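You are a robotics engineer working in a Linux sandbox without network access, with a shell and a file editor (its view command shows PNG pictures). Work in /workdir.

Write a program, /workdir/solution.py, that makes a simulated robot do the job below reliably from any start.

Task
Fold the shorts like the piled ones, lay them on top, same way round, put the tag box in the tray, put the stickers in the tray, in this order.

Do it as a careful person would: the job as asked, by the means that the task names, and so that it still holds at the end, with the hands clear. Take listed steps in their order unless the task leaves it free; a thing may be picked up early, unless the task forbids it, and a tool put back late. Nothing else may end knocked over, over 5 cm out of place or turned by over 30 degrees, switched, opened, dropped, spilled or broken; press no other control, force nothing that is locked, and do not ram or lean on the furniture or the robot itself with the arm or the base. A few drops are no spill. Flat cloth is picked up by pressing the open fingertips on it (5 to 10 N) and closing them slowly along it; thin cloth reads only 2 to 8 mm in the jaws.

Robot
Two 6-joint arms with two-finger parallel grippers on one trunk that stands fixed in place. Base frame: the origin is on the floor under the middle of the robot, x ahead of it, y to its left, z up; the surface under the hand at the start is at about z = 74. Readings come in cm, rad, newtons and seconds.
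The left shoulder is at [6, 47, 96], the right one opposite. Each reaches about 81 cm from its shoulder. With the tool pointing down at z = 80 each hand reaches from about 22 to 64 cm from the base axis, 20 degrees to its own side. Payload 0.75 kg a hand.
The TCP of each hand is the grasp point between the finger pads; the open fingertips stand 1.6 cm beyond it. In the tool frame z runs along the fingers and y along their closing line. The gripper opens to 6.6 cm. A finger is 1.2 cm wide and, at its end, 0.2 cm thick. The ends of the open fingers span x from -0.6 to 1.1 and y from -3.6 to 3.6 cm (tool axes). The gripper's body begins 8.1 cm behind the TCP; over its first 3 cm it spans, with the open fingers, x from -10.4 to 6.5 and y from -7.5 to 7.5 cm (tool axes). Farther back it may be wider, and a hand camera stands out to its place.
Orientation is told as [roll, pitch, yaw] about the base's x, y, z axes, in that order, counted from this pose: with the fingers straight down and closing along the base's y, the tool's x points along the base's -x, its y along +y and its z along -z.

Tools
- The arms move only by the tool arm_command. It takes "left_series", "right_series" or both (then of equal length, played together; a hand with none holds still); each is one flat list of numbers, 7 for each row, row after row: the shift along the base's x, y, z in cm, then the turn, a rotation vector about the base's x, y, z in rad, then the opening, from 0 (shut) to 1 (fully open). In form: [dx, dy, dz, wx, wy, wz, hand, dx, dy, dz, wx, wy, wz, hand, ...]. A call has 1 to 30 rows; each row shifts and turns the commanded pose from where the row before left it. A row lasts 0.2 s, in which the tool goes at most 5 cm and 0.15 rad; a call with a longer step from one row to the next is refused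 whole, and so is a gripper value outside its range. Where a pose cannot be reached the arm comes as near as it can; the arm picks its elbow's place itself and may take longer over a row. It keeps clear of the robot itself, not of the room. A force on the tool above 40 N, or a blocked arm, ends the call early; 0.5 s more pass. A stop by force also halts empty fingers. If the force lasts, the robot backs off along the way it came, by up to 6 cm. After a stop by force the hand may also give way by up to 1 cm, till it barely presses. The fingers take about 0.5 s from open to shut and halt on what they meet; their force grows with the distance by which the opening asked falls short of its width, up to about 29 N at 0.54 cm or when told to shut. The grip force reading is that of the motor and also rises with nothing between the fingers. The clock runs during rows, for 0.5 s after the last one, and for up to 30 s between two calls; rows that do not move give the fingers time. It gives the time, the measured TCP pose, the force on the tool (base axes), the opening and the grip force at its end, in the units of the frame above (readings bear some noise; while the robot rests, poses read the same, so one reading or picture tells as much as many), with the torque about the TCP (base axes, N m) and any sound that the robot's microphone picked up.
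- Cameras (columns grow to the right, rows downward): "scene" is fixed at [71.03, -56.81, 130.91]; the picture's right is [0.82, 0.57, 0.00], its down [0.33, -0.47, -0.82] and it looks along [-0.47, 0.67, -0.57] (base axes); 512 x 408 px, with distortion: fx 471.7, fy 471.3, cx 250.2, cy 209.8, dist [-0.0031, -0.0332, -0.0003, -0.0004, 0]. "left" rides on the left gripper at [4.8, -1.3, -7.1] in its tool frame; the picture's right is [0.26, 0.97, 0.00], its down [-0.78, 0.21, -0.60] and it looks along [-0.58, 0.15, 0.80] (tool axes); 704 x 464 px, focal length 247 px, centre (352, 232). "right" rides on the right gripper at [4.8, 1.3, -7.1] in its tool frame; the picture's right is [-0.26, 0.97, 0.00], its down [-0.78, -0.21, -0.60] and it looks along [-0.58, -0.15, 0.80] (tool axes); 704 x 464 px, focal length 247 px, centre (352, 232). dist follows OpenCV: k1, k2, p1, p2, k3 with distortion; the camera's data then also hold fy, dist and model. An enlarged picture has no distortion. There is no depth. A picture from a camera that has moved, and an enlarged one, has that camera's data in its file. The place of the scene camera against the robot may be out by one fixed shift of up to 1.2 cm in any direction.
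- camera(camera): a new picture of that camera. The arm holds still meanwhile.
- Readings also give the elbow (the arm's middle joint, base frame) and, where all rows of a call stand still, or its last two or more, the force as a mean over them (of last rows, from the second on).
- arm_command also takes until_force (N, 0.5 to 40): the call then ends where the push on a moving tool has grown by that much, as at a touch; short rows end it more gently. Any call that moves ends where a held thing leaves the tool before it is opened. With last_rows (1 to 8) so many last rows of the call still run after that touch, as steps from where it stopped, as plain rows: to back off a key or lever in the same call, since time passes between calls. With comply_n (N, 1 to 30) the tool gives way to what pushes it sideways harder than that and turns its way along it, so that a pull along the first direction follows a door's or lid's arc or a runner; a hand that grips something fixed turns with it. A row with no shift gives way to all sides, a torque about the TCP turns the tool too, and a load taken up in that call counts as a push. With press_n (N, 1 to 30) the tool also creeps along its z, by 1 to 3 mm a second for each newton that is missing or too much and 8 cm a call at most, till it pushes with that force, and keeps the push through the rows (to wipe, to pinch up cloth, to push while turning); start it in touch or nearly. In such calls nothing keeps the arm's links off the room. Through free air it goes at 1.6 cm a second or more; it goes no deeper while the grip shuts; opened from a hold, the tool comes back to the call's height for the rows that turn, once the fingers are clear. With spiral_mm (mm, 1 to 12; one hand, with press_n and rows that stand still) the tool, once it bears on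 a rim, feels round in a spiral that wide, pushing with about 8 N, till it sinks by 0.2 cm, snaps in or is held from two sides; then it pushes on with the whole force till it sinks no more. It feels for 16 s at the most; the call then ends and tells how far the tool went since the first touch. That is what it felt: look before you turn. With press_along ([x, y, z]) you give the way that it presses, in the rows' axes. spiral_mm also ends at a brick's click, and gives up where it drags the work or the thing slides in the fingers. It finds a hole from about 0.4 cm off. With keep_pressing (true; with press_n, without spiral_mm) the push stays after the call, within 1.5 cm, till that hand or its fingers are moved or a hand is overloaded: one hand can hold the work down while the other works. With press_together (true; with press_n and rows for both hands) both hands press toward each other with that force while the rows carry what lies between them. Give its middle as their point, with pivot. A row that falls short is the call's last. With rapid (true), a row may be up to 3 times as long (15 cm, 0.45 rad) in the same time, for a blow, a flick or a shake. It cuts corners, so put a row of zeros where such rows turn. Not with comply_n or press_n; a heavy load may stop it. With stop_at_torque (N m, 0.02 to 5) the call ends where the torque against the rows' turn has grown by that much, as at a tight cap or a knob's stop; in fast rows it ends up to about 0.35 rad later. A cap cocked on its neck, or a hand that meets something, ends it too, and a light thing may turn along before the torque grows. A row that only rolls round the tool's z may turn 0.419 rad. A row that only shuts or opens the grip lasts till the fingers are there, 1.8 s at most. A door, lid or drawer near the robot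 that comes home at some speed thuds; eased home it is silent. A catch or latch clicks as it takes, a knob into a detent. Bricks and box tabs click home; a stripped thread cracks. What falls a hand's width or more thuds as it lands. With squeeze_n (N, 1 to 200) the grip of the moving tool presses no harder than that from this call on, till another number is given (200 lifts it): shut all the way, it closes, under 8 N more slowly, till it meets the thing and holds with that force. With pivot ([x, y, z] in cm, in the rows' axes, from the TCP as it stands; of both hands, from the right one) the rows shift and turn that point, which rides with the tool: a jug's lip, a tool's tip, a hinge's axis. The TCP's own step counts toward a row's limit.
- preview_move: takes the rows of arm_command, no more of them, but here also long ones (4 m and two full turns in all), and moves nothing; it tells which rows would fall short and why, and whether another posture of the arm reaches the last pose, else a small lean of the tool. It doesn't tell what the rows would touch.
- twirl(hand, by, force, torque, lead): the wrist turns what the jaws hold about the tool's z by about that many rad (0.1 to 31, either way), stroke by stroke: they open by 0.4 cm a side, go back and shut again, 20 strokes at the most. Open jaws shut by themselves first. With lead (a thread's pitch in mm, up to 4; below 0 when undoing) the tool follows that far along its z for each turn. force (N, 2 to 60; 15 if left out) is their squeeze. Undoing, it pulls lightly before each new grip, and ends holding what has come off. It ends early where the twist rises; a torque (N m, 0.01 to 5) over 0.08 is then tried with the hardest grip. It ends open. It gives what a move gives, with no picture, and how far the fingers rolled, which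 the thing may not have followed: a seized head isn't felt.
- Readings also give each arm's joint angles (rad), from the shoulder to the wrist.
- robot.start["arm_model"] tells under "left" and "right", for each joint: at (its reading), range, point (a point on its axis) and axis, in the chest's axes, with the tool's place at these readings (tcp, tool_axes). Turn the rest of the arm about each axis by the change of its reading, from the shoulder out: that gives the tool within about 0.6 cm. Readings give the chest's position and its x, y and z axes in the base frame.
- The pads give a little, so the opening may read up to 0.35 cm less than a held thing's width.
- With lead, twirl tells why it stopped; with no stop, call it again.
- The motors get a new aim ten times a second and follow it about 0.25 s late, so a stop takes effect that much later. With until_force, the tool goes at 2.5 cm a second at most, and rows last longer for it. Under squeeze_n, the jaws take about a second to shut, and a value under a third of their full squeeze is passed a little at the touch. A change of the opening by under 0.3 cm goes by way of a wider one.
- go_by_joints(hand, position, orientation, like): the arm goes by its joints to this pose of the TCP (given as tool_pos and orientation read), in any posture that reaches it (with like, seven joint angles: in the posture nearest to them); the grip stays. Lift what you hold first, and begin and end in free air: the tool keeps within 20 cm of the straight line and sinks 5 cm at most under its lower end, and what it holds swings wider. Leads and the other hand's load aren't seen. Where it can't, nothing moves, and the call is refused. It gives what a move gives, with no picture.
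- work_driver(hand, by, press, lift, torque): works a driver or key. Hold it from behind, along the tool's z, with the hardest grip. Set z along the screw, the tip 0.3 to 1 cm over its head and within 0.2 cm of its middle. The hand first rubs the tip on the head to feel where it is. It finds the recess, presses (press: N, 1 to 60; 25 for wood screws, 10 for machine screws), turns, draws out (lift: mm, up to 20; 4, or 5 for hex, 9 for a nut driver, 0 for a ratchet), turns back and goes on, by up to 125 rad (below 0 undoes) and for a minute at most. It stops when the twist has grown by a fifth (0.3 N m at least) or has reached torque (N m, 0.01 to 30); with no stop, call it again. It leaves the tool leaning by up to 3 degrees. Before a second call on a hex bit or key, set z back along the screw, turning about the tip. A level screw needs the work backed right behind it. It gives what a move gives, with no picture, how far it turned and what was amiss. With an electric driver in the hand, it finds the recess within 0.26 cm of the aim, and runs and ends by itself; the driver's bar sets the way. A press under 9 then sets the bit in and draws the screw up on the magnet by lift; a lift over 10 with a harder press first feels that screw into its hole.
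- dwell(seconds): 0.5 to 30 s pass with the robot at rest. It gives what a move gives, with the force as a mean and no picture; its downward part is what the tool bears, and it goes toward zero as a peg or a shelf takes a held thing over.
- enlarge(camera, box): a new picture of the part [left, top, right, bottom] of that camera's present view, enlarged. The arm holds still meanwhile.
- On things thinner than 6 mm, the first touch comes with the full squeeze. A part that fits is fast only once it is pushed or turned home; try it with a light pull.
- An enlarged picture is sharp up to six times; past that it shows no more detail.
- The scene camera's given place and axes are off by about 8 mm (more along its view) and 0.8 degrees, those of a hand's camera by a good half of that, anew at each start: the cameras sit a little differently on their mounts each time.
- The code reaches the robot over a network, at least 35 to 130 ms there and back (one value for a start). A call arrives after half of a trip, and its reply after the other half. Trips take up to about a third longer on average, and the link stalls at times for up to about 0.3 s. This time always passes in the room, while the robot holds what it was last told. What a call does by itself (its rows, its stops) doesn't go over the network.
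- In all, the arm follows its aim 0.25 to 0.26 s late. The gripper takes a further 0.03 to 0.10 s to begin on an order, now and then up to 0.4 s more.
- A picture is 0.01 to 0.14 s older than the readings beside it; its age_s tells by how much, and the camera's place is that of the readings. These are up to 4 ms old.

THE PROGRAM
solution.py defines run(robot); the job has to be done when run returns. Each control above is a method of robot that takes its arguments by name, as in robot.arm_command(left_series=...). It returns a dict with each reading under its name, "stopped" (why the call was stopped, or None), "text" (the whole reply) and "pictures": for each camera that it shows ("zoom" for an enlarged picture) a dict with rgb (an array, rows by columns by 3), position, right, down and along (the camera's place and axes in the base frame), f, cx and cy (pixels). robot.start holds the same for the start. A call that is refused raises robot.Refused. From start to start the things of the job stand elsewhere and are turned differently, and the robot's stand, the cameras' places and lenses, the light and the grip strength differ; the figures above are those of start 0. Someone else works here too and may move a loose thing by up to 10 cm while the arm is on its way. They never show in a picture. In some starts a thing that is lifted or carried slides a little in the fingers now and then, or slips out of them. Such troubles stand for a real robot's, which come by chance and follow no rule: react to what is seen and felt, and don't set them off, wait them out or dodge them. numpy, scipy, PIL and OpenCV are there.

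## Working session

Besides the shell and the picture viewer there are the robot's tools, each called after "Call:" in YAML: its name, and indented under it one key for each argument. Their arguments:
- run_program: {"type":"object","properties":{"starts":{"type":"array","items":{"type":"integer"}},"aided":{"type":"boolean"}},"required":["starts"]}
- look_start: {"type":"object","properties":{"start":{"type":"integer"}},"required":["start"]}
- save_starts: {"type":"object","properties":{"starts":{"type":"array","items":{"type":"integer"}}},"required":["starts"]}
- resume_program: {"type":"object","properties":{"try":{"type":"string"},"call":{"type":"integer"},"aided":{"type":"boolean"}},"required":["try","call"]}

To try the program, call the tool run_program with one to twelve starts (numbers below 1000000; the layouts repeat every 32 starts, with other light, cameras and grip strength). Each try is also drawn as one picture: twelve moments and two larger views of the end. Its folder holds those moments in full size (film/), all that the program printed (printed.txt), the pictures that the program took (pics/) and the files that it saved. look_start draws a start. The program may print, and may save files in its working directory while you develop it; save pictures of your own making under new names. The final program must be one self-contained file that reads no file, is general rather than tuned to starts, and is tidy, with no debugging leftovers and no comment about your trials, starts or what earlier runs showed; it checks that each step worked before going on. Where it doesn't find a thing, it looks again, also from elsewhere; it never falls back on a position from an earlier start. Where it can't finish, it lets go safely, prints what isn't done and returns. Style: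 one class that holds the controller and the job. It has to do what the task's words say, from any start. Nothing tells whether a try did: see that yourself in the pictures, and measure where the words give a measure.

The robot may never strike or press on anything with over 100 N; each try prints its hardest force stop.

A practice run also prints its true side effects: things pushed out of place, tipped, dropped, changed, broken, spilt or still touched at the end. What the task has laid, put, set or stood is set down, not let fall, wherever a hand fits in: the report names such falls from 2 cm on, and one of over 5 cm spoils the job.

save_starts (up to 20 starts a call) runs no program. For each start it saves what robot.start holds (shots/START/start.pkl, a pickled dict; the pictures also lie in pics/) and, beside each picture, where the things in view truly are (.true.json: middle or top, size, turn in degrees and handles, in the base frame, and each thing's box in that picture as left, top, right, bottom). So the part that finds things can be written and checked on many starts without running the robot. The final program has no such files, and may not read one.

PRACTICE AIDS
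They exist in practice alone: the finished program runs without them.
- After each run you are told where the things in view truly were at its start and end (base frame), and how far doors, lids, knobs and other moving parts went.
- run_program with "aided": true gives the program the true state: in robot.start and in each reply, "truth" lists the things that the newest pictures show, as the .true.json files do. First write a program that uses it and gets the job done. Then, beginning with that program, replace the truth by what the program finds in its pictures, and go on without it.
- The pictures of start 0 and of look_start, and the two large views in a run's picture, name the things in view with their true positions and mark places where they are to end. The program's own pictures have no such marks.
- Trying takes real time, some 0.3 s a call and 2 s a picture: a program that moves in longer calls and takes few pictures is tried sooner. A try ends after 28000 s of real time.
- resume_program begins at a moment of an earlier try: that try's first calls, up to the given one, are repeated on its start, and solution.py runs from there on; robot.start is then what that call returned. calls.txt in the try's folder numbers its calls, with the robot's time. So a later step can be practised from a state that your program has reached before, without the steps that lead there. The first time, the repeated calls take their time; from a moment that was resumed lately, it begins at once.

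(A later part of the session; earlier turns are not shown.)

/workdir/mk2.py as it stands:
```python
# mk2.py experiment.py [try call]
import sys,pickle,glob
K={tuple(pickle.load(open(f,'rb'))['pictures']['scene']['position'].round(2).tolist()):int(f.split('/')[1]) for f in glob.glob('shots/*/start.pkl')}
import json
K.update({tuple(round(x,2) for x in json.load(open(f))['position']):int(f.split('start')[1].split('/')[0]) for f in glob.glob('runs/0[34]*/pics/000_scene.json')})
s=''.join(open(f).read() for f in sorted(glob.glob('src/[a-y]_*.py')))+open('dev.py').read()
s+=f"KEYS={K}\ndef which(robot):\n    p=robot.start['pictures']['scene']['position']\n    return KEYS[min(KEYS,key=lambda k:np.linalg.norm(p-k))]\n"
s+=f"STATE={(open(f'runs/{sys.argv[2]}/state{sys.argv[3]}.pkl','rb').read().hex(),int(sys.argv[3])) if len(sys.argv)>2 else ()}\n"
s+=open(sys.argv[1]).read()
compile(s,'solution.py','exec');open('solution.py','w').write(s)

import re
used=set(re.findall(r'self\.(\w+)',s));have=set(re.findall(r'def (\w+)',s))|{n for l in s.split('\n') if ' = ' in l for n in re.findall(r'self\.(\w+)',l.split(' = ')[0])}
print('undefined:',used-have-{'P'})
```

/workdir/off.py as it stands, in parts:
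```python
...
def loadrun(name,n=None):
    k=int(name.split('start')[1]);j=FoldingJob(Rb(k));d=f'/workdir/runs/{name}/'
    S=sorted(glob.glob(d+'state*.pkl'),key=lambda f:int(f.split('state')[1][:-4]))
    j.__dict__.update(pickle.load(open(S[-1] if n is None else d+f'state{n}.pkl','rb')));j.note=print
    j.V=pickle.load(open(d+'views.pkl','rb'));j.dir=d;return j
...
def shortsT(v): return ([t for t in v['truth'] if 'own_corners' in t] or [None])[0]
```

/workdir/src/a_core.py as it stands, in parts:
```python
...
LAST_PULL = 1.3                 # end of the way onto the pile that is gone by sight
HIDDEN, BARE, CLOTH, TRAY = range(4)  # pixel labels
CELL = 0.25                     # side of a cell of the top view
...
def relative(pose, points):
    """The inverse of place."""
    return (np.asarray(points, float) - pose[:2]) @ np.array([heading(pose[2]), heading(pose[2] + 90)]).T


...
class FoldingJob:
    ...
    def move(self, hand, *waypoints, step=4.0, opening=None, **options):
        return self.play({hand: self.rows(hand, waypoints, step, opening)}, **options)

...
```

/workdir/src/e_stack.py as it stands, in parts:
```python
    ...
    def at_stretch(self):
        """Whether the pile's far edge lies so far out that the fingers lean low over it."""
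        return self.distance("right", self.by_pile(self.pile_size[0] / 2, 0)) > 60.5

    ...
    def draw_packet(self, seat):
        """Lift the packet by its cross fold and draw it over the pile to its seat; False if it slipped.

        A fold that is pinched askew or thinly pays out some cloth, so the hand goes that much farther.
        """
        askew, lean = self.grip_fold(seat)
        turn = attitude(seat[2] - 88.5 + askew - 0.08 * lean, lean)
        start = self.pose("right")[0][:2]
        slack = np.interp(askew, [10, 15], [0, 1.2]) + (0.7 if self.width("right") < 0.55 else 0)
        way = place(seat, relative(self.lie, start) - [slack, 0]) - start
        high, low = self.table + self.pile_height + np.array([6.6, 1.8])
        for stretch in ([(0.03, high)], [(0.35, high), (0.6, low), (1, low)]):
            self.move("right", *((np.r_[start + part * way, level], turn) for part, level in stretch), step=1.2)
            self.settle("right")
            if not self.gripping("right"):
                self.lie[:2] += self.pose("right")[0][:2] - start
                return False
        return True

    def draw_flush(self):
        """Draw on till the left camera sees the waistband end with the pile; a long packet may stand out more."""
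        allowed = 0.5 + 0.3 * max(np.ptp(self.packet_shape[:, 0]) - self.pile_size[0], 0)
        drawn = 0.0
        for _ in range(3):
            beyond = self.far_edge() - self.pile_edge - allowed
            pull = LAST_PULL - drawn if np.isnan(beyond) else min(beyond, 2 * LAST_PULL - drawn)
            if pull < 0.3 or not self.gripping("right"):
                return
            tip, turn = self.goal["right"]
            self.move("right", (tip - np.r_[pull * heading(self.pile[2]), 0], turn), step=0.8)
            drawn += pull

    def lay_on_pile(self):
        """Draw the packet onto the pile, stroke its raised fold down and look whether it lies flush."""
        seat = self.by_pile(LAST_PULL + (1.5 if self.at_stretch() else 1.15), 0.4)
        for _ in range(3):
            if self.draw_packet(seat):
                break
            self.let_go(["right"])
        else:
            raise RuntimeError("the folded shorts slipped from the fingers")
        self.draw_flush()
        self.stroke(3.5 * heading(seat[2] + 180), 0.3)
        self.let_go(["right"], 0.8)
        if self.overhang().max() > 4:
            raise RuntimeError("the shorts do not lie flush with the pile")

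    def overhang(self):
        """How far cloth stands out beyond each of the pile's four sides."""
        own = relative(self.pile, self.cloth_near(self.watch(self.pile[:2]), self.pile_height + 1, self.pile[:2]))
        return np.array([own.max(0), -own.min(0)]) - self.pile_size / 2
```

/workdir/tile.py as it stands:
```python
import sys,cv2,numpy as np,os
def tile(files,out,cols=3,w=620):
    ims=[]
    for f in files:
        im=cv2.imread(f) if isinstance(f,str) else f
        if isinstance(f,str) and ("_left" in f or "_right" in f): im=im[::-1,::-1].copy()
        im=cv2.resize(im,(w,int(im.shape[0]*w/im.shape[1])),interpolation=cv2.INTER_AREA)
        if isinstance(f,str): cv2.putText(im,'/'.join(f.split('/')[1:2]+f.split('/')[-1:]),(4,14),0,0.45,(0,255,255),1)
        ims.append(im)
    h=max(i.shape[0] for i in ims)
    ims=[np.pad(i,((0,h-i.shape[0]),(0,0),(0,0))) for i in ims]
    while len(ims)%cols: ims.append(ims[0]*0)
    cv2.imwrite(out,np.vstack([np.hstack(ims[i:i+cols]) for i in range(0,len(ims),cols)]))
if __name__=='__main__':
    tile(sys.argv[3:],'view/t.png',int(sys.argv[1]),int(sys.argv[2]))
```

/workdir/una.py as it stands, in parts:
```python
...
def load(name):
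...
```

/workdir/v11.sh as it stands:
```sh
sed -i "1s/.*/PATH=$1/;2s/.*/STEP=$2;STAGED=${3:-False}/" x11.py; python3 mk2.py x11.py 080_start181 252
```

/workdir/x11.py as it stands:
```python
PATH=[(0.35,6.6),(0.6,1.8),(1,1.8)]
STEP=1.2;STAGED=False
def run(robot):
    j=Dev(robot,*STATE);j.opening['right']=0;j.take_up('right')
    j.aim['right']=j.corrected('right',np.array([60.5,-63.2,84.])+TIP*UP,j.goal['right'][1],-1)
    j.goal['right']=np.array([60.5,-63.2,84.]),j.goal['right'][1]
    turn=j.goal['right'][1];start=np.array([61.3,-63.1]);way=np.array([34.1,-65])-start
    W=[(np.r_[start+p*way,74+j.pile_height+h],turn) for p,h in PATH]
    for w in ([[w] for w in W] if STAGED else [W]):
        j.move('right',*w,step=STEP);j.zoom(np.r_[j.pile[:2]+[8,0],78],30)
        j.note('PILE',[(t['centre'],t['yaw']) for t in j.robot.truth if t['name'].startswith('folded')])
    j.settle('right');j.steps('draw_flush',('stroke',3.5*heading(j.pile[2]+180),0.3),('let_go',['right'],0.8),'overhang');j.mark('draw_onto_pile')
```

```bash
cd /workdir && sed -i "s/,'overhang');/);/" x11.py && sh v11.sh "[(0.35,6.6),(0.88,5.5),(1,1.8)]" 1.2
```

```text
undefined: set()
```

Call:
resume_program:
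  try: "080_start181"
  call: 264
  aided: true

```text
start 181: the program ran to its end; ended at 419 s after 14 calls; force stops 0; side effects: none; picture: runs/083_start181/film.png
truly, at the start (base frame, cm): red shorts middle [48.8, -18.0, 74.3], its own corners (two of the hem, then the upper outer ends) [[25.0, 13.7, 74.6], [25.0, -49.7, 74.6], [73.0, -37.8, 74.7], [72.9, 1.5, 75.1]], the middle of its top edge [73.0, -18.0, 74.2], 100% lying open; tag box middle [28.6, 39.3, 75.4], turned -65.0 degrees; order tray top [48.0, 26.0, 74.4], turned -90.0 degrees; stickers middle [26.4, 25.8, 75.3], turned -14.0 degrees; tray middle [48.0, 26.0, 76.0], turned -90.0 degrees
truly, at the end (base frame, cm): red shorts middle [43.8, -64.8, 78.0], its own corners (two of the hem, then the upper outer ends) [[51.7, -78.7, 76.8], [54.4, -80.4, 77.4], [59.2, -67.6, 75.4], [58.1, -69.3, 78.0]], the middle of its top edge [57.0, -49.9, 78.2], 31% lying open; tag box middle [28.6, 39.3, 75.4], turned -65.0 degrees; order tray top [48.0, 26.0, 74.4], turned -90.0 degrees; stickers middle [26.4, 25.8, 75.3], turned -14.0 degrees; folded red shorts middle [42.4, -67.2, 76.4], turned -83.0 degrees; folded red shorts middle [42.1, -68.2, 74.8], turned -86.0 degrees; tray middle [48.0, 26.0, 76.0], turned -90.0 degrees
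```

```bash
cd /workdir && sh v11.sh "[(0.35,6.6),(0.6,1.8),(1,1.8)]" 0.5
```

```text
undefined: set()
```

Call:
resume_program:
  try: "080_start181"
  call: 264
  aided: true

```text
start 181: the program ran to its end; ended at 426 s after 15 calls; force stops 0; side effects: none; picture: runs/084_start181/film.png
truly, at the start (base frame, cm): red shorts middle [48.8, -18.0, 74.3], its own corners (two of the hem, then the upper outer ends) [[25.0, 13.7, 74.6], [25.0, -49.7, 74.6], [73.0, -37.8, 74.7], [72.9, 1.5, 75.1]], the middle of its top edge [73.0, -18.0, 74.2], 100% lying open; tag box middle [28.6, 39.3, 75.4], turned -65.0 degrees; order tray top [48.0, 26.0, 74.4], turned -90.0 degrees; stickers middle [26.4, 25.8, 75.3], turned -14.0 degrees; tray middle [48.0, 26.0, 76.0], turned -90.0 degrees
truly, at the end (base frame, cm): red shorts middle [43.1, -64.8, 78.1], its own corners (two of the hem, then the upper outer ends) [[50.9, -79.2, 77.7], [53.2, -80.8, 79.4], [59.1, -67.5, 77.0], [57.4, -69.2, 78.7]], the middle of its top edge [56.2, -49.8, 78.9], 31% lying open; tag box middle [28.6, 39.3, 75.4], turned -65.0 degrees; order tray top [48.0, 26.0, 74.4], turned -90.0 degrees; stickers middle [26.4, 25.8, 75.3], turned -14.0 degrees; folded red shorts middle [43.4, -67.3, 76.4], turned -83.0 degrees; folded red shorts middle [42.9, -68.3, 74.8], turned -86.0 degrees; tray middle [48.0, 26.0, 76.0], turned -90.0 degrees
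```

```bash
cd /workdir && sh v11.sh "[(0.33,6.6),(0.58,1.8),(1,1.8)]" 0.6
```

```text
undefined: set()
```

Call:
resume_program:
  try: "080_start181"
  call: 264
  aided: true

```text
start 181: the program ran to its end; ended at 424 s after 15 calls; force stops 0; side effects: none; picture: runs/085_start181/film.png
truly, at the start (base frame, cm): red shorts middle [48.8, -18.0, 74.3], its own corners (two of the hem, then the upper outer ends) [[25.0, 13.7, 74.6], [25.0, -49.7, 74.6], [73.0, -37.8, 74.7], [72.9, 1.5, 75.1]], the middle of its top edge [73.0, -18.0, 74.2], 100% lying open; tag box middle [28.6, 39.3, 75.4], turned -65.0 degrees; order tray top [48.0, 26.0, 74.4], turned -90.0 degrees; stickers middle [26.4, 25.8, 75.3], turned -14.0 degrees; tray middle [48.0, 26.0, 76.0], turned -90.0 degrees
truly, at the end (base frame, cm): red shorts middle [43.0, -64.9, 78.1], its own corners (two of the hem, then the upper outer ends) [[50.8, -79.5, 77.7], [53.2, -80.9, 79.3], [59.1, -67.6, 77.1], [57.3, -69.4, 78.8]], the middle of its top edge [56.1, -50.0, 79.1], 31% lying open; tag box middle [28.6, 39.3, 75.4], turned -65.0 degrees; order tray top [48.0, 26.0, 74.4], turned -90.0 degrees; stickers middle [26.4, 25.8, 75.3], turned -14.0 degrees; folded red shorts middle [43.4, -67.3, 76.4], turned -83.0 degrees; folded red shorts middle [42.9, -68.3, 74.8], turned -86.0 degrees; tray middle [48.0, 26.0, 76.0], turned -90.0 degrees
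```

```bash
cd /workdir && cat > ed.py <<'E'
from off import *
import re
np.set_printoptions(precision=1)
PILES=pickle.load(open('piles.pkl','rb'))
for d in sorted(sum([glob.glob(f'runs/{r}*') for r in sys.argv[1:]],[])):
    j=loadrun(d[5:]);L=open(j.dir+'log.txt').read();k=int(d.split('start')[1]);P=PILES[k%32][0];t=np.r_[P['centre'][:2],P['yaw']+90]
    print(d[5:],'L',k%32,re.findall(r'draw \[.*\] (\S+ \S+)',L),re.findall(r'pinched (\S+)\n',L)[-1],'pile off',relative(t,j.pile[:2]),j.pile_size/2,'stretch',j.at_stretch())
    for n,e,tip in re.findall(r'\[(\d+)\] EDGE \S+ (\S+) tip \[ *(\S+)',L)[1:]:
        T=shortsT([v for v in j.V if v['n']==int(n)][0]);c=relative(t,np.array(T['own_corners']+[T['neck']])[:,:2])[:,0];q=np.sort(relative(t,np.array(T['corners'])[:,:2])[:,0])[:2]
        print('    edge',e,'tip',tip,'waist',c[2:]-13.9,'hem',c[:2],'near',-q-13.9,'mid %.1f'%relative(t,T['centre'][:2])[0],T['top_z'])
E
python3 ed.py 079 080
```

```text
079_start177 L 17 ['-78.13 35'] 0.84 pile off [-0.7  0.6] [13.5 14.8] stretch True
    edge 0.97 tip -8.9 waist [1.9 0.6 0.8] hem [6.5 7.9] near [-1.8 -2.6] mid 0.1 81.5
    edge 0.67 tip -9.3 waist [1.6 0.1 0.5] hem [6.3 7.7] near [-1.5 -2.3] mid -0.2 81.2
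    edge 0.58 tip -9.4 waist [ 1.5 -0.1  0.4] hem [6.2 7.6] near [-1.4 -2.2] mid -0.4 81.1
    edge 0.15 tip -14.6 waist [ 1.  -1.3 -0.2] hem [6.2 7.5] near [-0.4 -1.7] mid -0.9 80.1
079_start193 L 1 ['-59.43 39'] 0.7 pile off [-0.6  0.7] [13.5 14.8] stretch True
    edge 3.27 tip -11.7 waist [4.3 2.5 3.5] hem [ 5.3 11.1] near [-3.5 -6.7] mid 2.4 81.8
    edge 1.24 tip -14.5 waist [ 1.9 -0.6  0.9] hem [2.8 9.1] near [-0.8 -3.7] mid -0.4 81.8
    edge 0.7 tip -15.5 waist [ 1.2 -1.7 -0.3] hem [1.8 8.5] near [ 0.2 -2.5] mid -1.5 81.8
    edge 0.7 tip -20.8 waist [ 1.2 -1.4 -0.2] hem [1.8 8.5] near [ 0.2 -2.5] mid -1.4 81.8
080_start164 L 4 ['-79.13 27'] 0.83 pile off [0.4 0.8] [13.5 15. ] stretch False
    edge 0.11 tip -9.6 waist [-0.  -0.3 -0.1] hem [5.6 8.5] near [-0.5 -3.3] mid -0.4 81.2
    edge 0.02 tip -14.2 waist [-0.4 -1.2 -0.5] hem [5.6 8.6] near [-0.5 -2.7] mid -0.8 79.9
080_start168 L 8 ['-85.86 0'] 0.93 pile off [-0.   0.7] [13.5 14.9] stretch False
    edge 0.65 tip -8.6 waist [ 0.9 -0.6  0.3] hem [7.8 7.9] near [-2.  -2.8] mid -0.3 82.2
    edge 0.25 tip -12.8 waist [ 0.5 -1.3 -0.4] hem [7.8 7.8] near [-1.2 -1.6] mid -0.8 80.2
080_start174 L 14 ['-80.52 24'] 0.65 pile off [0.8 0.3] [13.6 15. ] stretch True
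    edge 1.74 tip -8.7 waist [2.4 0.4 1.4] hem [6.6 8.9] near [-2.  -3.5] mid 0.8 81.9
    edge 1.68 tip -8.9 waist [2.4 0.3 1.4] hem [6.6 8.8] near [-1.9 -3.6] mid 0.7 81.7
    edge 1.26 tip -9.5 waist [ 1.7 -0.3  0.9] hem [6.1 8.3] near [-1.4 -3. ] mid 0.2 81.7
    edge -0.05 tip -15.5 waist [-1.2 -3.4 -2.1] hem [5.6 6.9] near [ 0.1 -0.5] mid -2.0 80.2
080_start181 L 21 ['-82.99 0'] 1.09 pile off [-0.2  1.1] [13.5 14.9] stretch False
    edge 0.23 tip -8.9 waist [ 1.7  0.5 -0.1] hem [ 6.5 10. ] near [-2.3 -4.1] mid 0.9 81.6
    edge 0.23 tip -13.1 waist [ 1.8  0.6 -0. ] hem [6.5 9.9] near [-2.3 -3.7] mid 0.9 80.3
080_start185 L 25 ['-71.98 33'] 0.91 pile off [-0.8  0.3] [13.4 14.9] stretch True
    edge -0.33 tip -9.8 waist [-0.9 -1.1  0.2] hem [6.2 6.8] near [-1.3 -2.5] mid -0.8 81.5
    edge -0.75 tip -14.6 waist [-1.4 -2.8 -0.5] hem [6.2 6.9] near [ 0.1 -2. ] mid -1.4 80.2
080_start186 L 26 ['-80.19 40'] 0.88 pile off [-0.4  0.6] [13.6 14.9] stretch True
    edge 0.59 tip -10.2 waist [ 0.8 -0.6  0.5] hem [5.5 6.8] near [-0.5 -2.1] mid -0.7 81.1
    edge -0.32 tip -15.2 waist [-0.1 -2.9 -1. ] hem [5.5 6.7] near [ 0.5 -0.9] mid -1.8 80.0
080_start188 L 28 ['-90.23 0'] 1.1 pile off [-1.   0.5] [13.5 14.9] stretch False
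    edge 1.62 tip -9. waist [ 2.4 -1.2  0.9] hem [8.9 8.8] near [-3.5 -5.5] mid 0.6 81.7
    edge 1.16 tip -9.8 waist [ 1.7 -2.   0.3] hem [8.3 8.1] near [-3.1 -4.7] mid 0.0 81.4
    edge 0.71 tip -10.3 waist [ 1.2 -2.6 -0.2] hem [7.8 7.6] near [-2.6 -4.2] mid -0.5 81.4
    edge 0.7 tip -14.6 waist [ 1.3 -2.4 -0. ] hem [7.8 7.6] near [-1.1 -2.6] mid -0.5 80.4
080_start195 L 3 ['-90.51 0'] 0.9 pile off [0.2 1. ] [13.4 14.8] stretch False
    edge 1.3 tip -8.3 waist [1.2 0.7 1.5] hem [5.7 8.2] near [-2.9 -3. ] mid 0.3 81.9
    edge 1.16 tip -8.6 waist [0.8 0.3 1.5] hem [5.4 7.9] near [-2.6 -3. ] mid 0.0 81.6
    edge 1.05 tip -8.9 waist [ 0.4 -0.1  1.3] hem [5.1 7.6] near [-2.3 -2.9] mid -0.2 81.4
    edge 1.02 tip -13.1 waist [ 0.6 -0.   1.3] hem [5.1 7.6] near [-2.2 -2.9] mid -0.3 80.2
080_start209 L 17 ['-77.08 36'] 0.79 pile off [-0.9  0.7] [13.4 14.8] stretch True
    edge 1.53 tip -8.6 waist [2.6 0.8 1.1] hem [7.  8.8] near [-2.9 -4. ] mid 0.7 81.7
    edge 1.5 tip -8.9 waist [2.5 0.6 1. ] hem [6.9 8.8] near [-2.7 -4. ] mid 0.6 81.8
    edge 1.39 tip -9.2 waist [2.2 0.2 0.7] hem [6.7 8.5] near [-2.5 -3.7] mid 0.3 81.9
    edge 0.83 tip -15.2 waist [ 1.7 -1.8 -0.1] hem [6.2 8. ] near [-0.9 -2.1] mid -0.6 80.5
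080_start225 L 1 ['-61.74 36'] 0.84 pile off [-0.9  0.7] [13.4 14.8] stretch True
    edge 1.81 tip -10.4 waist [2.7 0.7 2.1] hem [7.4 9.3] near [-1.6 -3.7] mid 1.0 80.8
    edge 1.55 tip -11. waist [2.4 0.1 1.5] hem [7.1 8.9] near [-1.2 -4.1] mid 0.5 80.5
    edge 1.27 tip -11.6 waist [ 2.1 -0.5  0.9] hem [6.5 8.3] near [-0.6 -3.5] mid -0.1 80.6
    edge 1.14 tip -17.4 waist [ 2.  -1.5  0.7] hem [6.2 8.1] near [-0.1 -3.3] mid -0.4 80.1
080_start257 L 1 ['-63.0 38'] 0.42 pile off [-0.8  0.7] [13.3 14.8] stretch True
    edge 0.48 tip -10.9 waist [ 0.6 -1.1  1.1] hem [4.5 5.9] near [ 0.2 -3.1] mid -0.6 80.7
    edge 0.48 tip -16.4 waist [ 0.6 -3.9  0.7] hem [4.5 5.9] near [ 0.4 -3.1] mid -0.9 80.9
080_start289 L 1 ['-60.0 43'] 0.5 pile off [-0.6  0.6] [13.5 14.9] stretch True
    edge 1.86 tip -10.8 waist [2.7 0.7 1.9] hem [5.8 8.6] near [-2.6 -3.6] mid 0.7 81.0
    edge 1.6 tip -11.5 waist [ 2.2 -0.2  1.3] hem [5.2 8.1] near [-1.9 -3.1] mid 0.0 81.0
    edge 1.1 tip -12.4 waist [ 1.6 -1.1  0.4] hem [4.5 7.7] near [-1.1 -2.3] mid -0.8 81.0
    edge 0.88 tip -18.3 waist [ 1.3 -1.3  0.2] hem [4.2 7.5] near [ 0.6 -1.9] mid -1.1 80.5
```

```bash
cd /workdir && python3 - <<'E'
p='src/e_stack.py';s=open(p).read()
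def rep(a,b):
    global s
    assert s.count(a)==1,a
    s=s.replace(a,b)
rep('''        for stretch in ([(0.03, high)], [(0.35, high), (0.6, low), (1, low)]):
            self.move("right", *((np.r_[start + part * way, level], turn) for part, level in stretch), step=1.2)
''','''        for stretch, step in (([(0.03, high)], 1.2), ([(0.35, high), (0.6, low), (1, low)], 0.55)):
            self.move("right", *((np.r_[start + part * way, level], turn) for part, level in stretch), step=step)
''')
rep('''        A fold that is pinched askew or thinly pays out some cloth, so the hand goes that much farther.
''','''        A fold that is pinched askew or thinly pays out some cloth, so the hand goes that much farther.
        It goes slowly, so as not to take the pile along.
''')
rep("allowed = 0.5 + 0.3 * max(","allowed = 0.15 + 0.3 * max(")
rep("self.overhang().max() > 4:","self.overhang().max() > MOST_OVERHANG:")
open(p,'w').write(s)
p='src/a_core.py';s=open(p).read()
rep('''HIDDEN, BARE, CLOTH, TRAY = ''','''MOST_OVERHANG = 3.5             # what a neat pile allows, plus the error of sight
HIDDEN, BARE, CLOTH, TRAY = ''')
open(p,'w').write(s)
E
cat src/*.py > solution.py && cp solution.py final_086.py && python3 -m py_compile solution.py && awk 'length>120' solution.py; python3 -m pyflakes solution.py 2>/dev/null; diff final_078.py solution.py
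```

```text
17a18,19
> LAST_PULL = 1.3                 # end of the way onto the pile that is gone by sight
> MOST_OVERHANG = 3.5             # what a neat pile allows, plus the error of sight
820a823,840
>     def far_edge(self):
>         """How far ahead of the pile's middle the left camera sees the cloth on the pile end; NaN if it doesn't."""
>         rows, columns = np.nonzero(self.top_view([self.snap("left")], self.pile_height))
>         ahead, aside = relative(self.pile, np.c_[MAP_X[columns], MAP_Y[rows]]).T
>         strips = [ahead[(np.abs(aside - middle) < 1) & (ahead < self.pile_size[0])] for middle in range(-14, 15, 2)]
>         ends = sorted(strip.max() for strip in strips if len(strip))
>         return np.mean(ends[-7:-1]) if len(ends) > 6 else np.nan
> 
>     def post_lookout(self):
>         """Post the left hand in line with the pile's far edge, to watch the packet come over it."""
>         for aside in range(70, 120, 2):
>             post = self.by_pile(self.pile_size[0] / 2, aside)[:2]
>             if self.distance("left", post) < 66:
>                 break
>         self.travel("left", np.r_[post, self.table + 36], attitude(self.pile[2] - 115, 17), opening=1)
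>         self.hold(["left"], 3)
>         self.pile_edge = self.far_edge()
> 
825a846
>         self.post_lookout()
865a887
>         It goes slowly, so as not to take the pile along.
873,874c895,896
<         for stretch in ([(0.03, high)], [(0.35, high), (0.6, low), (1, low)]):
<             self.move("right", *((np.r_[start + part * way, level], turn) for part, level in stretch), step=1.2)
---
>         for stretch, step in (([(0.03, high)], 1.2), ([(0.35, high), (0.6, low), (1, low)], 0.55)):
>             self.move("right", *((np.r_[start + part * way, level], turn) for part, level in stretch), step=step)
880a903,915
>     def draw_flush(self):
>         """Draw on till the left camera sees the waistband end with the pile; a long packet may stand out more."""
>         allowed = 0.15 + 0.3 * max(np.ptp(self.packet_shape[:, 0]) - self.pile_size[0], 0)
>         drawn = 0.0
>         for _ in range(3):
>             beyond = self.far_edge() - self.pile_edge - allowed
>             pull = LAST_PULL - drawn if np.isnan(beyond) else min(beyond, 2 * LAST_PULL - drawn)
>             if pull < 0.3 or not self.gripping("right"):
>                 return
>             tip, turn = self.goal["right"]
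>             self.move("right", (tip - np.r_[pull * heading(self.pile[2]), 0], turn), step=0.8)
>             drawn += pull
> 
883c918
<         seat = self.by_pile(1.5 if self.at_stretch() else 1.15, 0)
---
>         seat = self.by_pile(LAST_PULL + (1.5 if self.at_stretch() else 1.15), 0.4)
889a925
>         self.draw_flush()
892c928
<         if self.overhang().max() > 4:
---
>         if self.overhang().max() > MOST_OVERHANG:
```

Call:
run_program:
  starts: [320,321,322,323,324,325,326,327,328,329,330,331]

```text
start 320: the program ran to its end; ended at 525 s after 354 calls; force stops 0; side effects: none; picture: runs/086_start320/film.png
truly, at the start (base frame, cm): red shorts middle [48.8, -23.0, 74.3], its own corners (two of the hem, then the upper outer ends) [[25.0, 8.7, 74.6], [25.0, -54.7, 74.6], [73.0, -42.8, 74.7], [72.9, -3.5, 75.1]], the middle of its top edge [73.0, -23.0, 74.2], 100% lying open; tag box middle [33.8, 28.2, 75.4], turned 61.0 degrees; order tray top [48.0, 21.0, 74.4], turned -90.0 degrees; stickers middle [29.5, 12.9, 75.3], turned 176.0 degrees; tray middle [48.0, 21.0, 76.0], turned -90.0 degrees
truly, at the end (base frame, cm): red shorts middle [41.9, -70.1, 78.1], its own corners (two of the hem, then the upper outer ends) [[45.8, -86.3, 77.3], [49.0, -88.8, 76.6], [55.4, -78.7, 77.9], [53.6, -76.2, 79.5]], the middle of its top edge [57.8, -59.3, 77.7], 31% lying open; tag box middle [47.7, 18.1, 75.8], turned 1.0 degrees; order tray top [48.0, 21.0, 74.4], turned -90.0 degrees; stickers middle [47.7, 24.7, 75.7], turned 87.0 degrees; tray middle [48.0, 21.0, 76.0], turned -90.0 degrees

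start 321: the program ran to its end; ended at 577 s after 387 calls; force stops 0; side effects: none; picture: runs/086_start321/film.png
truly, at the start (base frame, cm): red shorts middle [53.8, -28.0, 74.3], its own corners (two of the hem, then the upper outer ends) [[30.0, 3.7, 74.6], [30.0, -59.7, 74.6], [78.0, -47.8, 74.7], [77.9, -8.5, 75.1]], the middle of its top edge [78.0, -28.0, 74.2], 100% lying open; tag box middle [31.6, 14.6, 75.4], turned 27.0 degrees; order tray top [53.0, 16.0, 74.4], turned -90.0 degrees; stickers middle [40.9, 11.5, 75.3], turned 91.0 degrees; tray middle [53.0, 16.0, 76.0], turned -90.0 degrees
truly, at the end (base frame, cm): red shorts middle [51.2, -75.3, 78.1], its own corners (two of the hem, then the upper outer ends) [[57.5, -91.4, 77.4], [60.9, -91.8, 76.4], [67.8, -79.6, 76.6], [65.1, -79.7, 79.4]], the middle of its top edge [65.1, -60.8, 78.9], 32% lying open; tag box middle [52.4, 13.4, 75.8], turned 0.0 degrees; order tray top [53.0, 16.0, 74.4], turned -90.0 degrees; stickers middle [52.8, 19.7, 75.7], turned 6.0 degrees

start 322: the program ran to its end; ended at 563 s after 366 calls; force stops 0; side effects: none; picture: runs/086_start322/film.png
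truly, at the start (base frame, cm): red shorts middle [53.8, -18.0, 74.3], its own corners (two of the hem, then the upper outer ends) [[30.0, 13.7, 74.6], [30.0, -49.7, 74.6], [78.0, -37.8, 74.7], [77.9, 1.5, 75.1]], the middle of its top edge [78.0, -18.0, 74.2], 100% lying open; tag box middle [37.5, 40.2, 75.4], turned -27.0 degrees; order tray top [53.0, 26.0, 74.4], turned -90.0 degrees; stickers middle [34.8, 24.2, 75.3], turned 170.0 degrees; tray middle [53.0, 26.0, 76.0], turned -90.0 degrees
truly, at the end (base frame, cm): red shorts middle [43.3, -64.3, 78.1], its own corners (two of the hem, then the upper outer ends) [[50.3, -81.8, 78.1], [52.0, -80.4, 78.7], [58.7, -68.4, 77.6], [56.8, -71.3, 78.6]], the middle of its top edge [57.9, -51.9, 79.1], 31% lying open; tag box middle [52.6, 23.3, 75.8], turned 2.0 degrees; order tray top [53.0, 26.0, 74.4], turned -90.0 degrees; stickers middle [52.3, 29.6, 75.7], turned 81.0 degrees; tray middle [53.0, 26.0, 76.0], turned -90.0 degrees; folded red shorts middle [43.8, -67.0, 76.4], turned -90.0 degrees

start 323: the program ran to its end; ended at 539 s after 345 calls; force stops 0; side effects: none; picture: runs/086_start323/film.png
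truly, at the start (base frame, cm): red shorts middle [48.8, -23.0, 74.3], its own corners (two of the hem, then the upper outer ends) [[25.0, 8.7, 74.6], [25.0, -54.7, 74.6], [73.0, -42.8, 74.7], [72.9, -3.5, 75.1]], the middle of its top edge [73.0, -23.0, 74.2], 100% lying open; tag box middle [27.0, 23.7, 75.4], turned -5.0 degrees; order tray top [48.0, 21.0, 74.4], turned -90.0 degrees; stickers middle [26.7, 16.0, 75.3], turned -93.0 degrees; tray middle [48.0, 21.0, 76.0], turned -90.0 degrees
truly, at the end (base frame, cm): red shorts middle [40.2, -69.8, 78.1], its own corners (two of the hem, then the upper outer ends) [[47.1, -85.9, 77.1], [47.6, -87.8, 78.4], [54.6, -76.6, 77.6], [52.9, -75.7, 78.7]], the middle of its top edge [55.5, -57.1, 78.1], 31% lying open; tag box middle [47.6, 18.5, 75.8], turned -1.0 degrees; order tray top [48.0, 21.0, 74.4], turned -90.0 degrees; stickers middle [47.4, 24.5, 75.7], turned 178.0 degrees; tray middle [48.0, 21.0, 76.0], turned -90.0 degrees

start 324: the program ran to its end; ended at 543 s after 371 calls; force stops 0; side effects: none; picture: runs/086_start324/film.png
truly, at the start (base frame, cm): red shorts middle [48.8, -23.0, 74.3], its own corners (two of the hem, then the upper outer ends) [[25.0, 8.7, 74.6], [25.0, -54.7, 74.6], [73.0, -42.8, 74.7], [72.9, -3.5, 75.1]], the middle of its top edge [73.0, -23.0, 74.2], 100% lying open; tag box middle [35.8, 30.0, 75.4], turned 65.0 degrees; order tray top [48.0, 21.0, 74.4], turned -90.0 degrees; stickers middle [33.1, 20.3, 75.3], turned -77.0 degrees; tray middle [48.0, 21.0, 76.0], turned -90.0 degrees
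truly, at the end (base frame, cm): red shorts middle [43.8, -70.4, 78.1], its own corners (two of the hem, then the upper outer ends) [[48.5, -85.5, 77.3], [50.3, -88.9, 77.4], [58.1, -77.7, 78.1], [55.8, -77.1, 79.3]], the middle of its top edge [59.8, -58.8, 78.6], 31% lying open; tag box middle [48.0, 18.3, 75.8], turned 1.0 degrees; order tray top [48.0, 21.0, 74.4], turned -90.0 degrees; stickers middle [48.0, 24.9, 75.7], turned -171.0 degrees; tray middle [48.0, 21.0, 76.0], turned -90.0 degrees

start 325: the program ran to its end; ended at 518 s after 353 calls; force stops 0; side effects: none; picture: runs/086_start325/film.png
truly, at the start (base frame, cm): red shorts middle [48.8, -23.0, 74.3], its own corners (two of the hem, then the upper outer ends) [[25.0, 8.7, 74.6], [25.0, -54.7, 74.6], [73.0, -42.8, 74.7], [72.9, -3.5, 75.1]], the middle of its top edge [73.0, -23.0, 74.2], 100% lying open; tag box middle [28.6, 15.2, 75.4], turned -117.0 degrees; order tray top [48.0, 21.0, 74.4], turned -90.0 degrees; stickers middle [33.8, 27.6, 75.3], turned -163.0 degrees; tray middle [48.0, 21.0, 76.0], turned -90.0 degrees
truly, at the end (base frame, cm): red shorts middle [42.8, -70.2, 78.1], its own corners (two of the hem, then the upper outer ends) [[47.7, -88.1, 77.0], [51.0, -88.0, 77.2], [56.8, -77.3, 77.3], [55.1, -76.9, 79.1]], the middle of its top edge [58.0, -58.0, 78.1], 31% lying open; tag box middle [47.5, 18.3, 75.8], turned -180.0 degrees; order tray top [47.8, 21.1, 74.4], turned -90.0 degrees; stickers middle [47.5, 24.5, 75.7], turned 108.0 degrees; tray middle [47.8, 21.1, 76.0], turned -90.0 degrees

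start 326: the program ran to its end; ended at 508 s after 352 calls; force stops 0; side effects: none; picture: runs/086_start326/film.png
truly, at the start (base frame, cm): red shorts middle [48.8, -28.0, 74.3], its own corners (two of the hem, then the upper outer ends) [[25.0, 3.7, 74.6], [25.0, -59.7, 74.6], [73.0, -47.8, 74.7], [72.9, -8.5, 75.1]], the middle of its top edge [73.0, -28.0, 74.2], 100% lying open; tag box middle [28.0, 17.7, 75.4], turned -173.0 degrees; order tray top [48.0, 16.0, 74.4], turned -90.0 degrees; stickers middle [27.2, 8.2, 75.3], turned 4.0 degrees; tray middle [48.0, 16.0, 76.0], turned -90.0 degrees
truly, at the end (base frame, cm): red shorts middle [40.4, -77.2, 78.1], its own corners (two of the hem, then the upper outer ends) [[47.9, -94.3, 77.1], [48.8, -94.4, 77.9], [55.9, -82.4, 77.4], [54.0, -82.7, 79.2]], the middle of its top edge [55.1, -63.5, 78.6], 31% lying open; tag box middle [48.0, 13.2, 75.8], turned -180.0 degrees; order tray top [48.0, 16.0, 74.4], turned -90.0 degrees; stickers middle [47.6, 19.8, 75.7], turned -81.0 degrees

start 327: the program ran to its end; ended at 514 s after 351 calls; force stops 0; side effects: none; picture: runs/086_start327/film.png
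truly, at the start (base frame, cm): red shorts middle [48.8, -23.0, 74.3], its own corners (two of the hem, then the upper outer ends) [[25.0, 8.7, 74.6], [25.0, -54.7, 74.6], [73.0, -42.8, 74.7], [72.9, -3.5, 75.1]], the middle of its top edge [73.0, -23.0, 74.2], 100% lying open; tag box middle [32.1, 35.7, 75.4], turned -62.0 degrees; order tray top [48.0, 21.0, 74.4], turned -90.0 degrees; stickers middle [34.9, 18.6, 75.3], turned 98.0 degrees; tray middle [48.0, 21.0, 76.0], turned -90.0 degrees
truly, at the end (base frame, cm): red shorts middle [41.3, -71.3, 78.1], its own corners (two of the hem, then the upper outer ends) [[49.7, -87.4, 77.6], [50.5, -88.2, 78.1], [56.9, -76.6, 77.4], [55.3, -75.6, 79.2]], the middle of its top edge [55.4, -57.1, 78.0], 31% lying open; tag box middle [48.0, 18.2, 75.8], turned 1.0 degrees; order tray top [48.0, 21.0, 74.4], turned -90.0 degrees; stickers middle [47.7, 24.9, 75.7], turned 8.0 degrees; tray middle [48.0, 21.0, 76.0], turned -90.0 degrees

start 328: the program ran to its end; ended at 486 s after 328 calls; force stops 0; side effects: none; picture: runs/086_start328/film.png
truly, at the start (base frame, cm): red shorts middle [43.8, -33.0, 74.3], its own corners (two of the hem, then the upper outer ends) [[20.0, -1.3, 74.6], [20.0, -64.7, 74.6], [68.0, -52.8, 74.7], [67.9, -13.5, 75.1]], the middle of its top edge [68.0, -33.0, 74.2], 100% lying open; tag box middle [28.0, 23.1, 75.4], turned 15.0 degrees; order tray top [43.0, 11.0, 74.4], turned -90.0 degrees; stickers middle [24.3, 9.8, 75.3], turned -157.0 degrees; tray middle [43.0, 11.0, 76.0], turned -90.0 degrees
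truly, at the end (base frame, cm): red shorts middle [34.7, -80.3, 78.1], its own corners (two of the hem, then the upper outer ends) [[42.6, -97.0, 76.1], [43.6, -95.9, 78.4], [50.4, -83.4, 77.2], [48.7, -86.3, 78.5]], the middle of its top edge [48.4, -67.1, 79.0], 31% lying open; tag box middle [43.0, 8.5, 75.8], turned -1.0 degrees; order tray top [43.0, 11.0, 74.4], turned -90.0 degrees; stickers middle [42.8, 15.0, 75.7], turned 112.0 degrees

start 329: the program ran to its end; ended at 525 s after 358 calls; force stops 0; side effects: none; picture: runs/086_start329/film.png
truly, at the start (base frame, cm): red shorts middle [48.8, -18.0, 74.3], its own corners (two of the hem, then the upper outer ends) [[25.0, 13.7, 74.6], [25.0, -49.7, 74.6], [73.0, -37.8, 74.7], [72.9, 1.5, 75.1]], the middle of its top edge [73.0, -18.0, 74.2], 100% lying open; tag box middle [35.6, 18.3, 75.4], turned -152.0 degrees; order tray top [48.0, 26.0, 74.4], turned -90.0 degrees; stickers middle [25.6, 19.9, 75.3], turned -118.0 degrees; tray middle [48.0, 26.0, 76.0], turned -90.0 degrees
truly, at the end (base frame, cm): red shorts middle [44.0, -65.0, 78.1], its own corners (two of the hem, then the upper outer ends) [[50.1, -80.4, 77.7], [51.5, -82.9, 79.0], [58.7, -71.9, 77.7], [57.4, -71.1, 78.8]], the middle of its top edge [60.0, -52.5, 78.3], 31% lying open; tag box middle [47.8, 23.2, 75.8], turned 180.0 degrees; order tray top [48.0, 26.0, 74.4], turned -90.0 degrees; stickers middle [47.8, 30.0, 75.7], turned 152.0 degrees; tray middle [48.0, 26.0, 76.0], turned -90.0 degrees

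start 330: the program ran to its end; ended at 512 s after 346 calls; force stops 0; side effects: none; picture: runs/086_start330/film.png
truly, at the start (base frame, cm): red shorts middle [48.8, -33.0, 74.3], its own corners (two of the hem, then the upper outer ends) [[25.0, -1.3, 74.6], [25.0, -64.7, 74.6], [73.0, -52.8, 74.7], [72.9, -13.5, 75.1]], the middle of its top edge [73.0, -33.0, 74.2], 100% lying open; tag box middle [39.6, 23.3, 75.4], turned 172.0 degrees; order tray top [48.0, 11.0, 74.4], turned -90.0 degrees; stickers middle [35.1, 5.8, 75.3], turned 36.0 degrees; tray middle [48.0, 11.0, 76.0], turned -90.0 degrees
truly, at the end (base frame, cm): red shorts middle [41.0, -81.0, 78.1], its own corners (two of the hem, then the upper outer ends) [[48.2, -97.2, 77.3], [50.6, -97.4, 78.2], [57.4, -84.7, 77.4], [55.3, -86.3, 78.6]], the middle of its top edge [55.3, -66.7, 79.0], 32% lying open; tag box middle [47.5, 8.3, 75.8], turned -179.0 degrees; order tray top [48.0, 11.0, 74.4], turned -90.0 degrees; stickers middle [48.0, 14.5, 75.7], turned -49.0 degrees

start 331: the program ran to its end; ended at 581 s after 371 calls; force stops 0; side effects: none; picture: runs/086_start331/film.png
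truly, at the start (base frame, cm): red shorts middle [48.8, -23.0, 74.3], its own corners (two of the hem, then the upper outer ends) [[25.0, 8.7, 74.6], [25.0, -54.7, 74.6], [73.0, -42.8, 74.7], [72.9, -3.5, 75.1]], the middle of its top edge [73.0, -23.0, 74.2], 100% lying open; tag box middle [35.8, 35.1, 75.4], turned 178.0 degrees; order tray top [48.0, 21.0, 74.4], turned -90.0 degrees; stickers middle [32.1, 22.2, 75.3], turned -131.0 degrees; tray middle [48.0, 21.0, 76.0], turned -90.0 degrees
truly, at the end (base frame, cm): red shorts middle [37.7, -71.2, 78.1], its own corners (two of the hem, then the upper outer ends) [[44.4, -86.9, 77.3], [46.1, -88.8, 77.4], [52.9, -77.0, 77.7], [51.0, -76.5, 79.1]], the middle of its top edge [52.7, -57.8, 78.6], 31% lying open; tag box middle [47.7, 18.4, 75.8], turned -180.0 degrees; order tray top [47.9, 21.1, 74.4], turned -90.0 degrees; stickers middle [47.9, 24.9, 75.7], turned 128.0 degrees; tray middle [47.9, 21.1, 76.0], turned -90.0 degrees
```

```bash
cd /workdir && python3 - <<'E'
s=open('ends.py').read().rstrip()
s=s[:-1]+'''\'086_start320':"45.8 -86.3 49.0 -88.8 55.4 -78.7 53.6 -76.2 57.8 -59.3",
'086_start321':"57.5 -91.4 60.9 -91.8 67.8 -79.6 65.1 -79.7 65.1 -60.8",
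'086_start322':"50.3 -81.8 52.0 -80.4 58.7 -68.4 56.8 -71.3 57.9 -51.9",
'086_start323':"47.1 -85.9 47.6 -87.8 54.6 -76.6 52.9 -75.7 55.5 -57.1",
'086_start324':"48.5 -85.5 50.3 -88.9 58.1 -77.7 55.8 -77.1 59.8 -58.8",
'086_start325':"47.7 -88.1 51.0 -88.0 56.8 -77.3 55.1 -76.9 58.0 -58.0",
'086_start326':"47.9 -94.3 48.8 -94.4 55.9 -82.4 54.0 -82.7 55.1 -63.5",
'086_start327':"49.7 -87.4 50.5 -88.2 56.9 -76.6 55.3 -75.6 55.4 -57.1",
'086_start328':"42.6 -97.0 43.6 -95.9 50.4 -83.4 48.7 -86.3 48.4 -67.1",
'086_start329':"50.1 -80.4 51.5 -82.9 58.7 -71.9 57.4 -71.1 60.0 -52.5",
'086_start330':"48.2 -97.2 50.6 -97.4 57.4 -84.7 55.3 -86.3 55.3 -66.7",
'086_start331':"44.4 -86.9 46.1 -88.8 52.9 -77.0 51.0 -76.5 52.7 -57.8",
}
'''
open('ends.py','w').write(s)
E
cat runs/086*/printed.txt; python3 una.py 086
```

```text
086_start320 seen overhang far/left/near/right [0.5 0.5 0.6 0.9] true far/left/right [ 0.2 -1.1 -0.5]
086_start321 seen overhang far/left/near/right [ 1.2  2.   1.2 -1.3] true far/left/right [ 1.8  2.1 -2.8]
086_start322 seen overhang far/left/near/right [ 0.9  0.8 -0.1  0. ] true far/left/right [ 0.8 -0.7 -1.1]
086_start323 seen overhang far/left/near/right [ 0.6  0.1 -0.3  0.9] true far/left/right [ 0.3 -0.2 -0.5]
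086_start324 seen overhang far/left/near/right [-0.3  0.2  1.   0.6] true far/left/right [-0.9 -0.6 -0.3]
086_start325 seen overhang far/left/near/right [ 0.6  0.8  0.4 -0.3] true far/left/right [ 0.3  0.2 -1.3]
086_start326 seen overhang far/left/near/right [ 1.  -0.2 -0.5  0.8] true far/left/right [ 0.8 -0.4 -0.5]
086_start327 seen overhang far/left/near/right [ 0.6  0.2 -0.4  0.6] true far/left/right [ 0.6 -0.3 -0.7]
086_start328 seen overhang far/left/near/right [ 1.1  0.7 -0.5  0.3] true far/left/right [ 1.1 -1.  -1.3]
086_start329 seen overhang far/left/near/right [0.9 0.2 0.  0.7] true far/left/right [ 0.4  0.  -0.9]
086_start330 seen overhang far/left/near/right [1.1 0.4 0.8 0.3] true far/left/right [ 0.9 -0.4 -1.1]
086_start331 seen overhang far/left/near/right [0.7 0.9 0.1 0.2] true far/left/right [ 0.5  0.6 -1.2]
```

View /workdir/view/t.png

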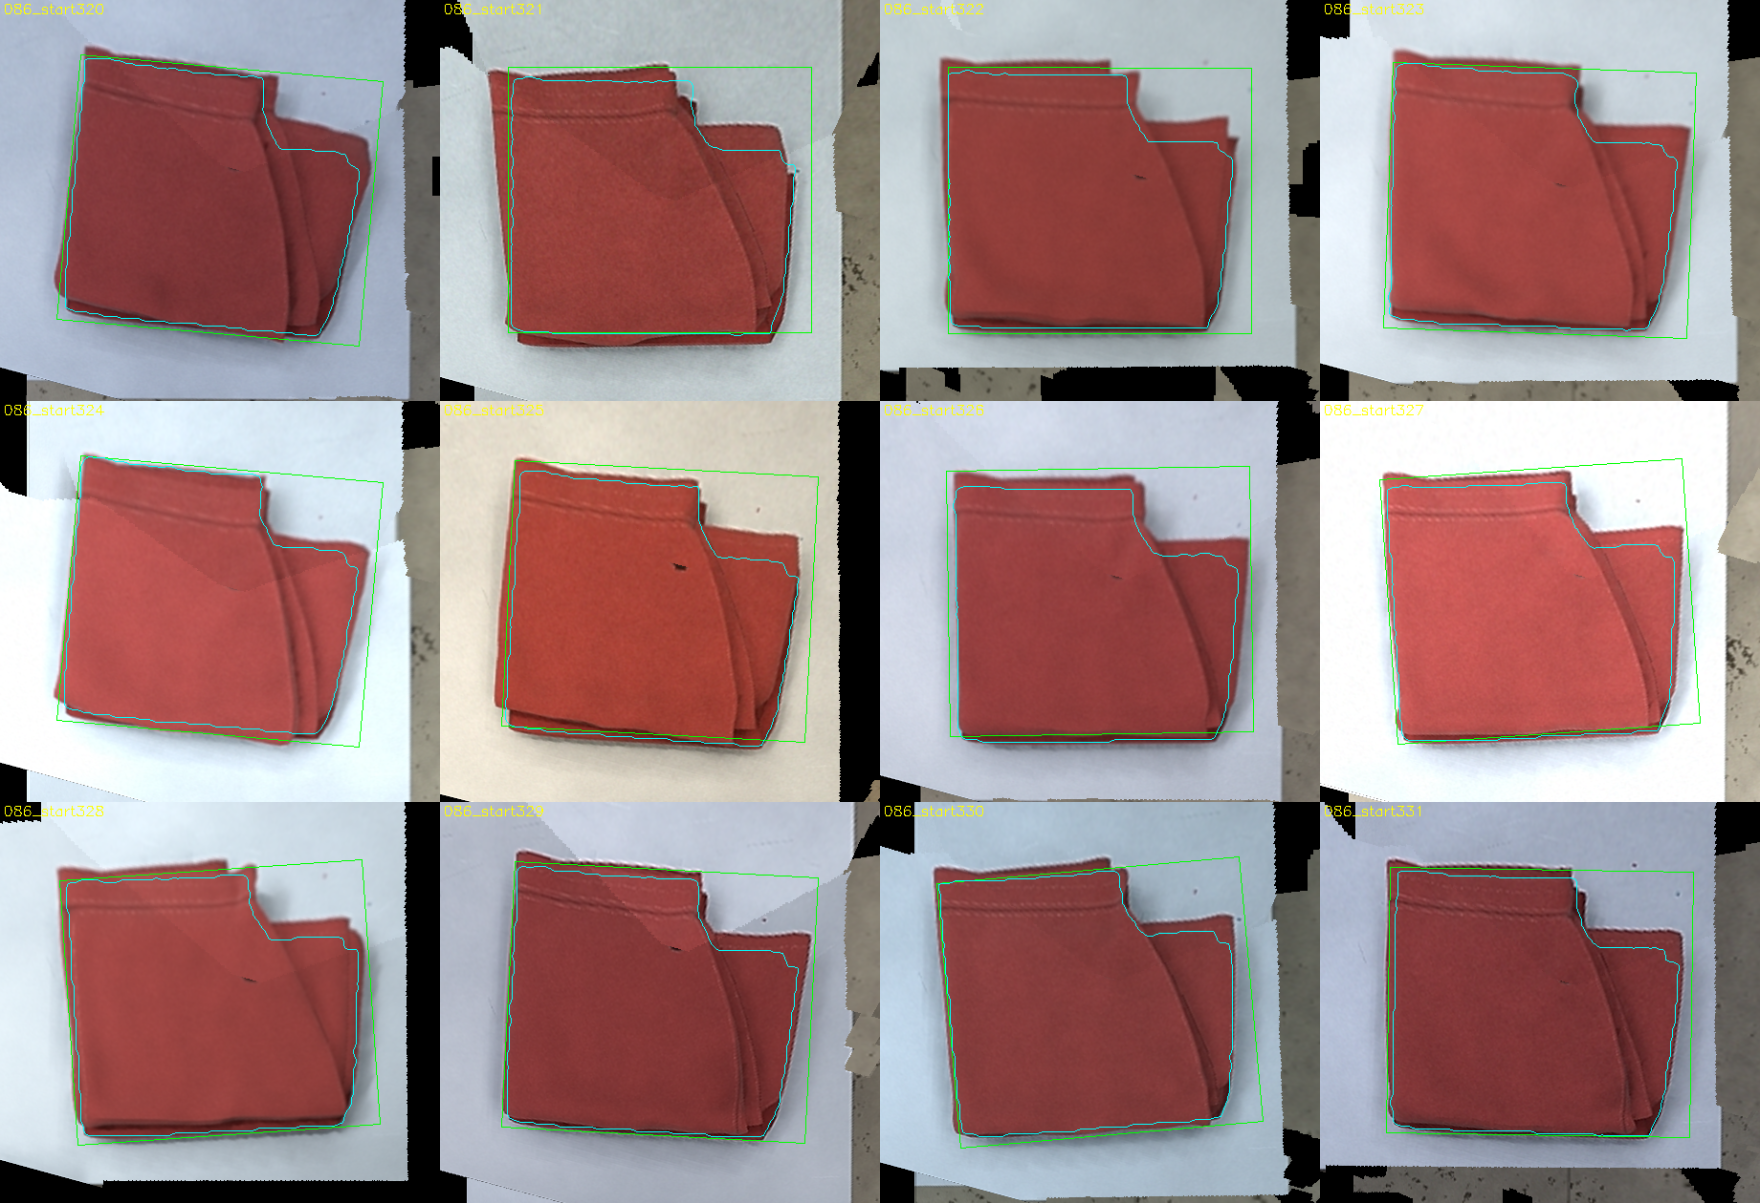

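```bash
cd /workdir && cmp solution.py final_086.py && echo same && ls runs | tail -2
```

```text
same
086_start330
086_start331
```

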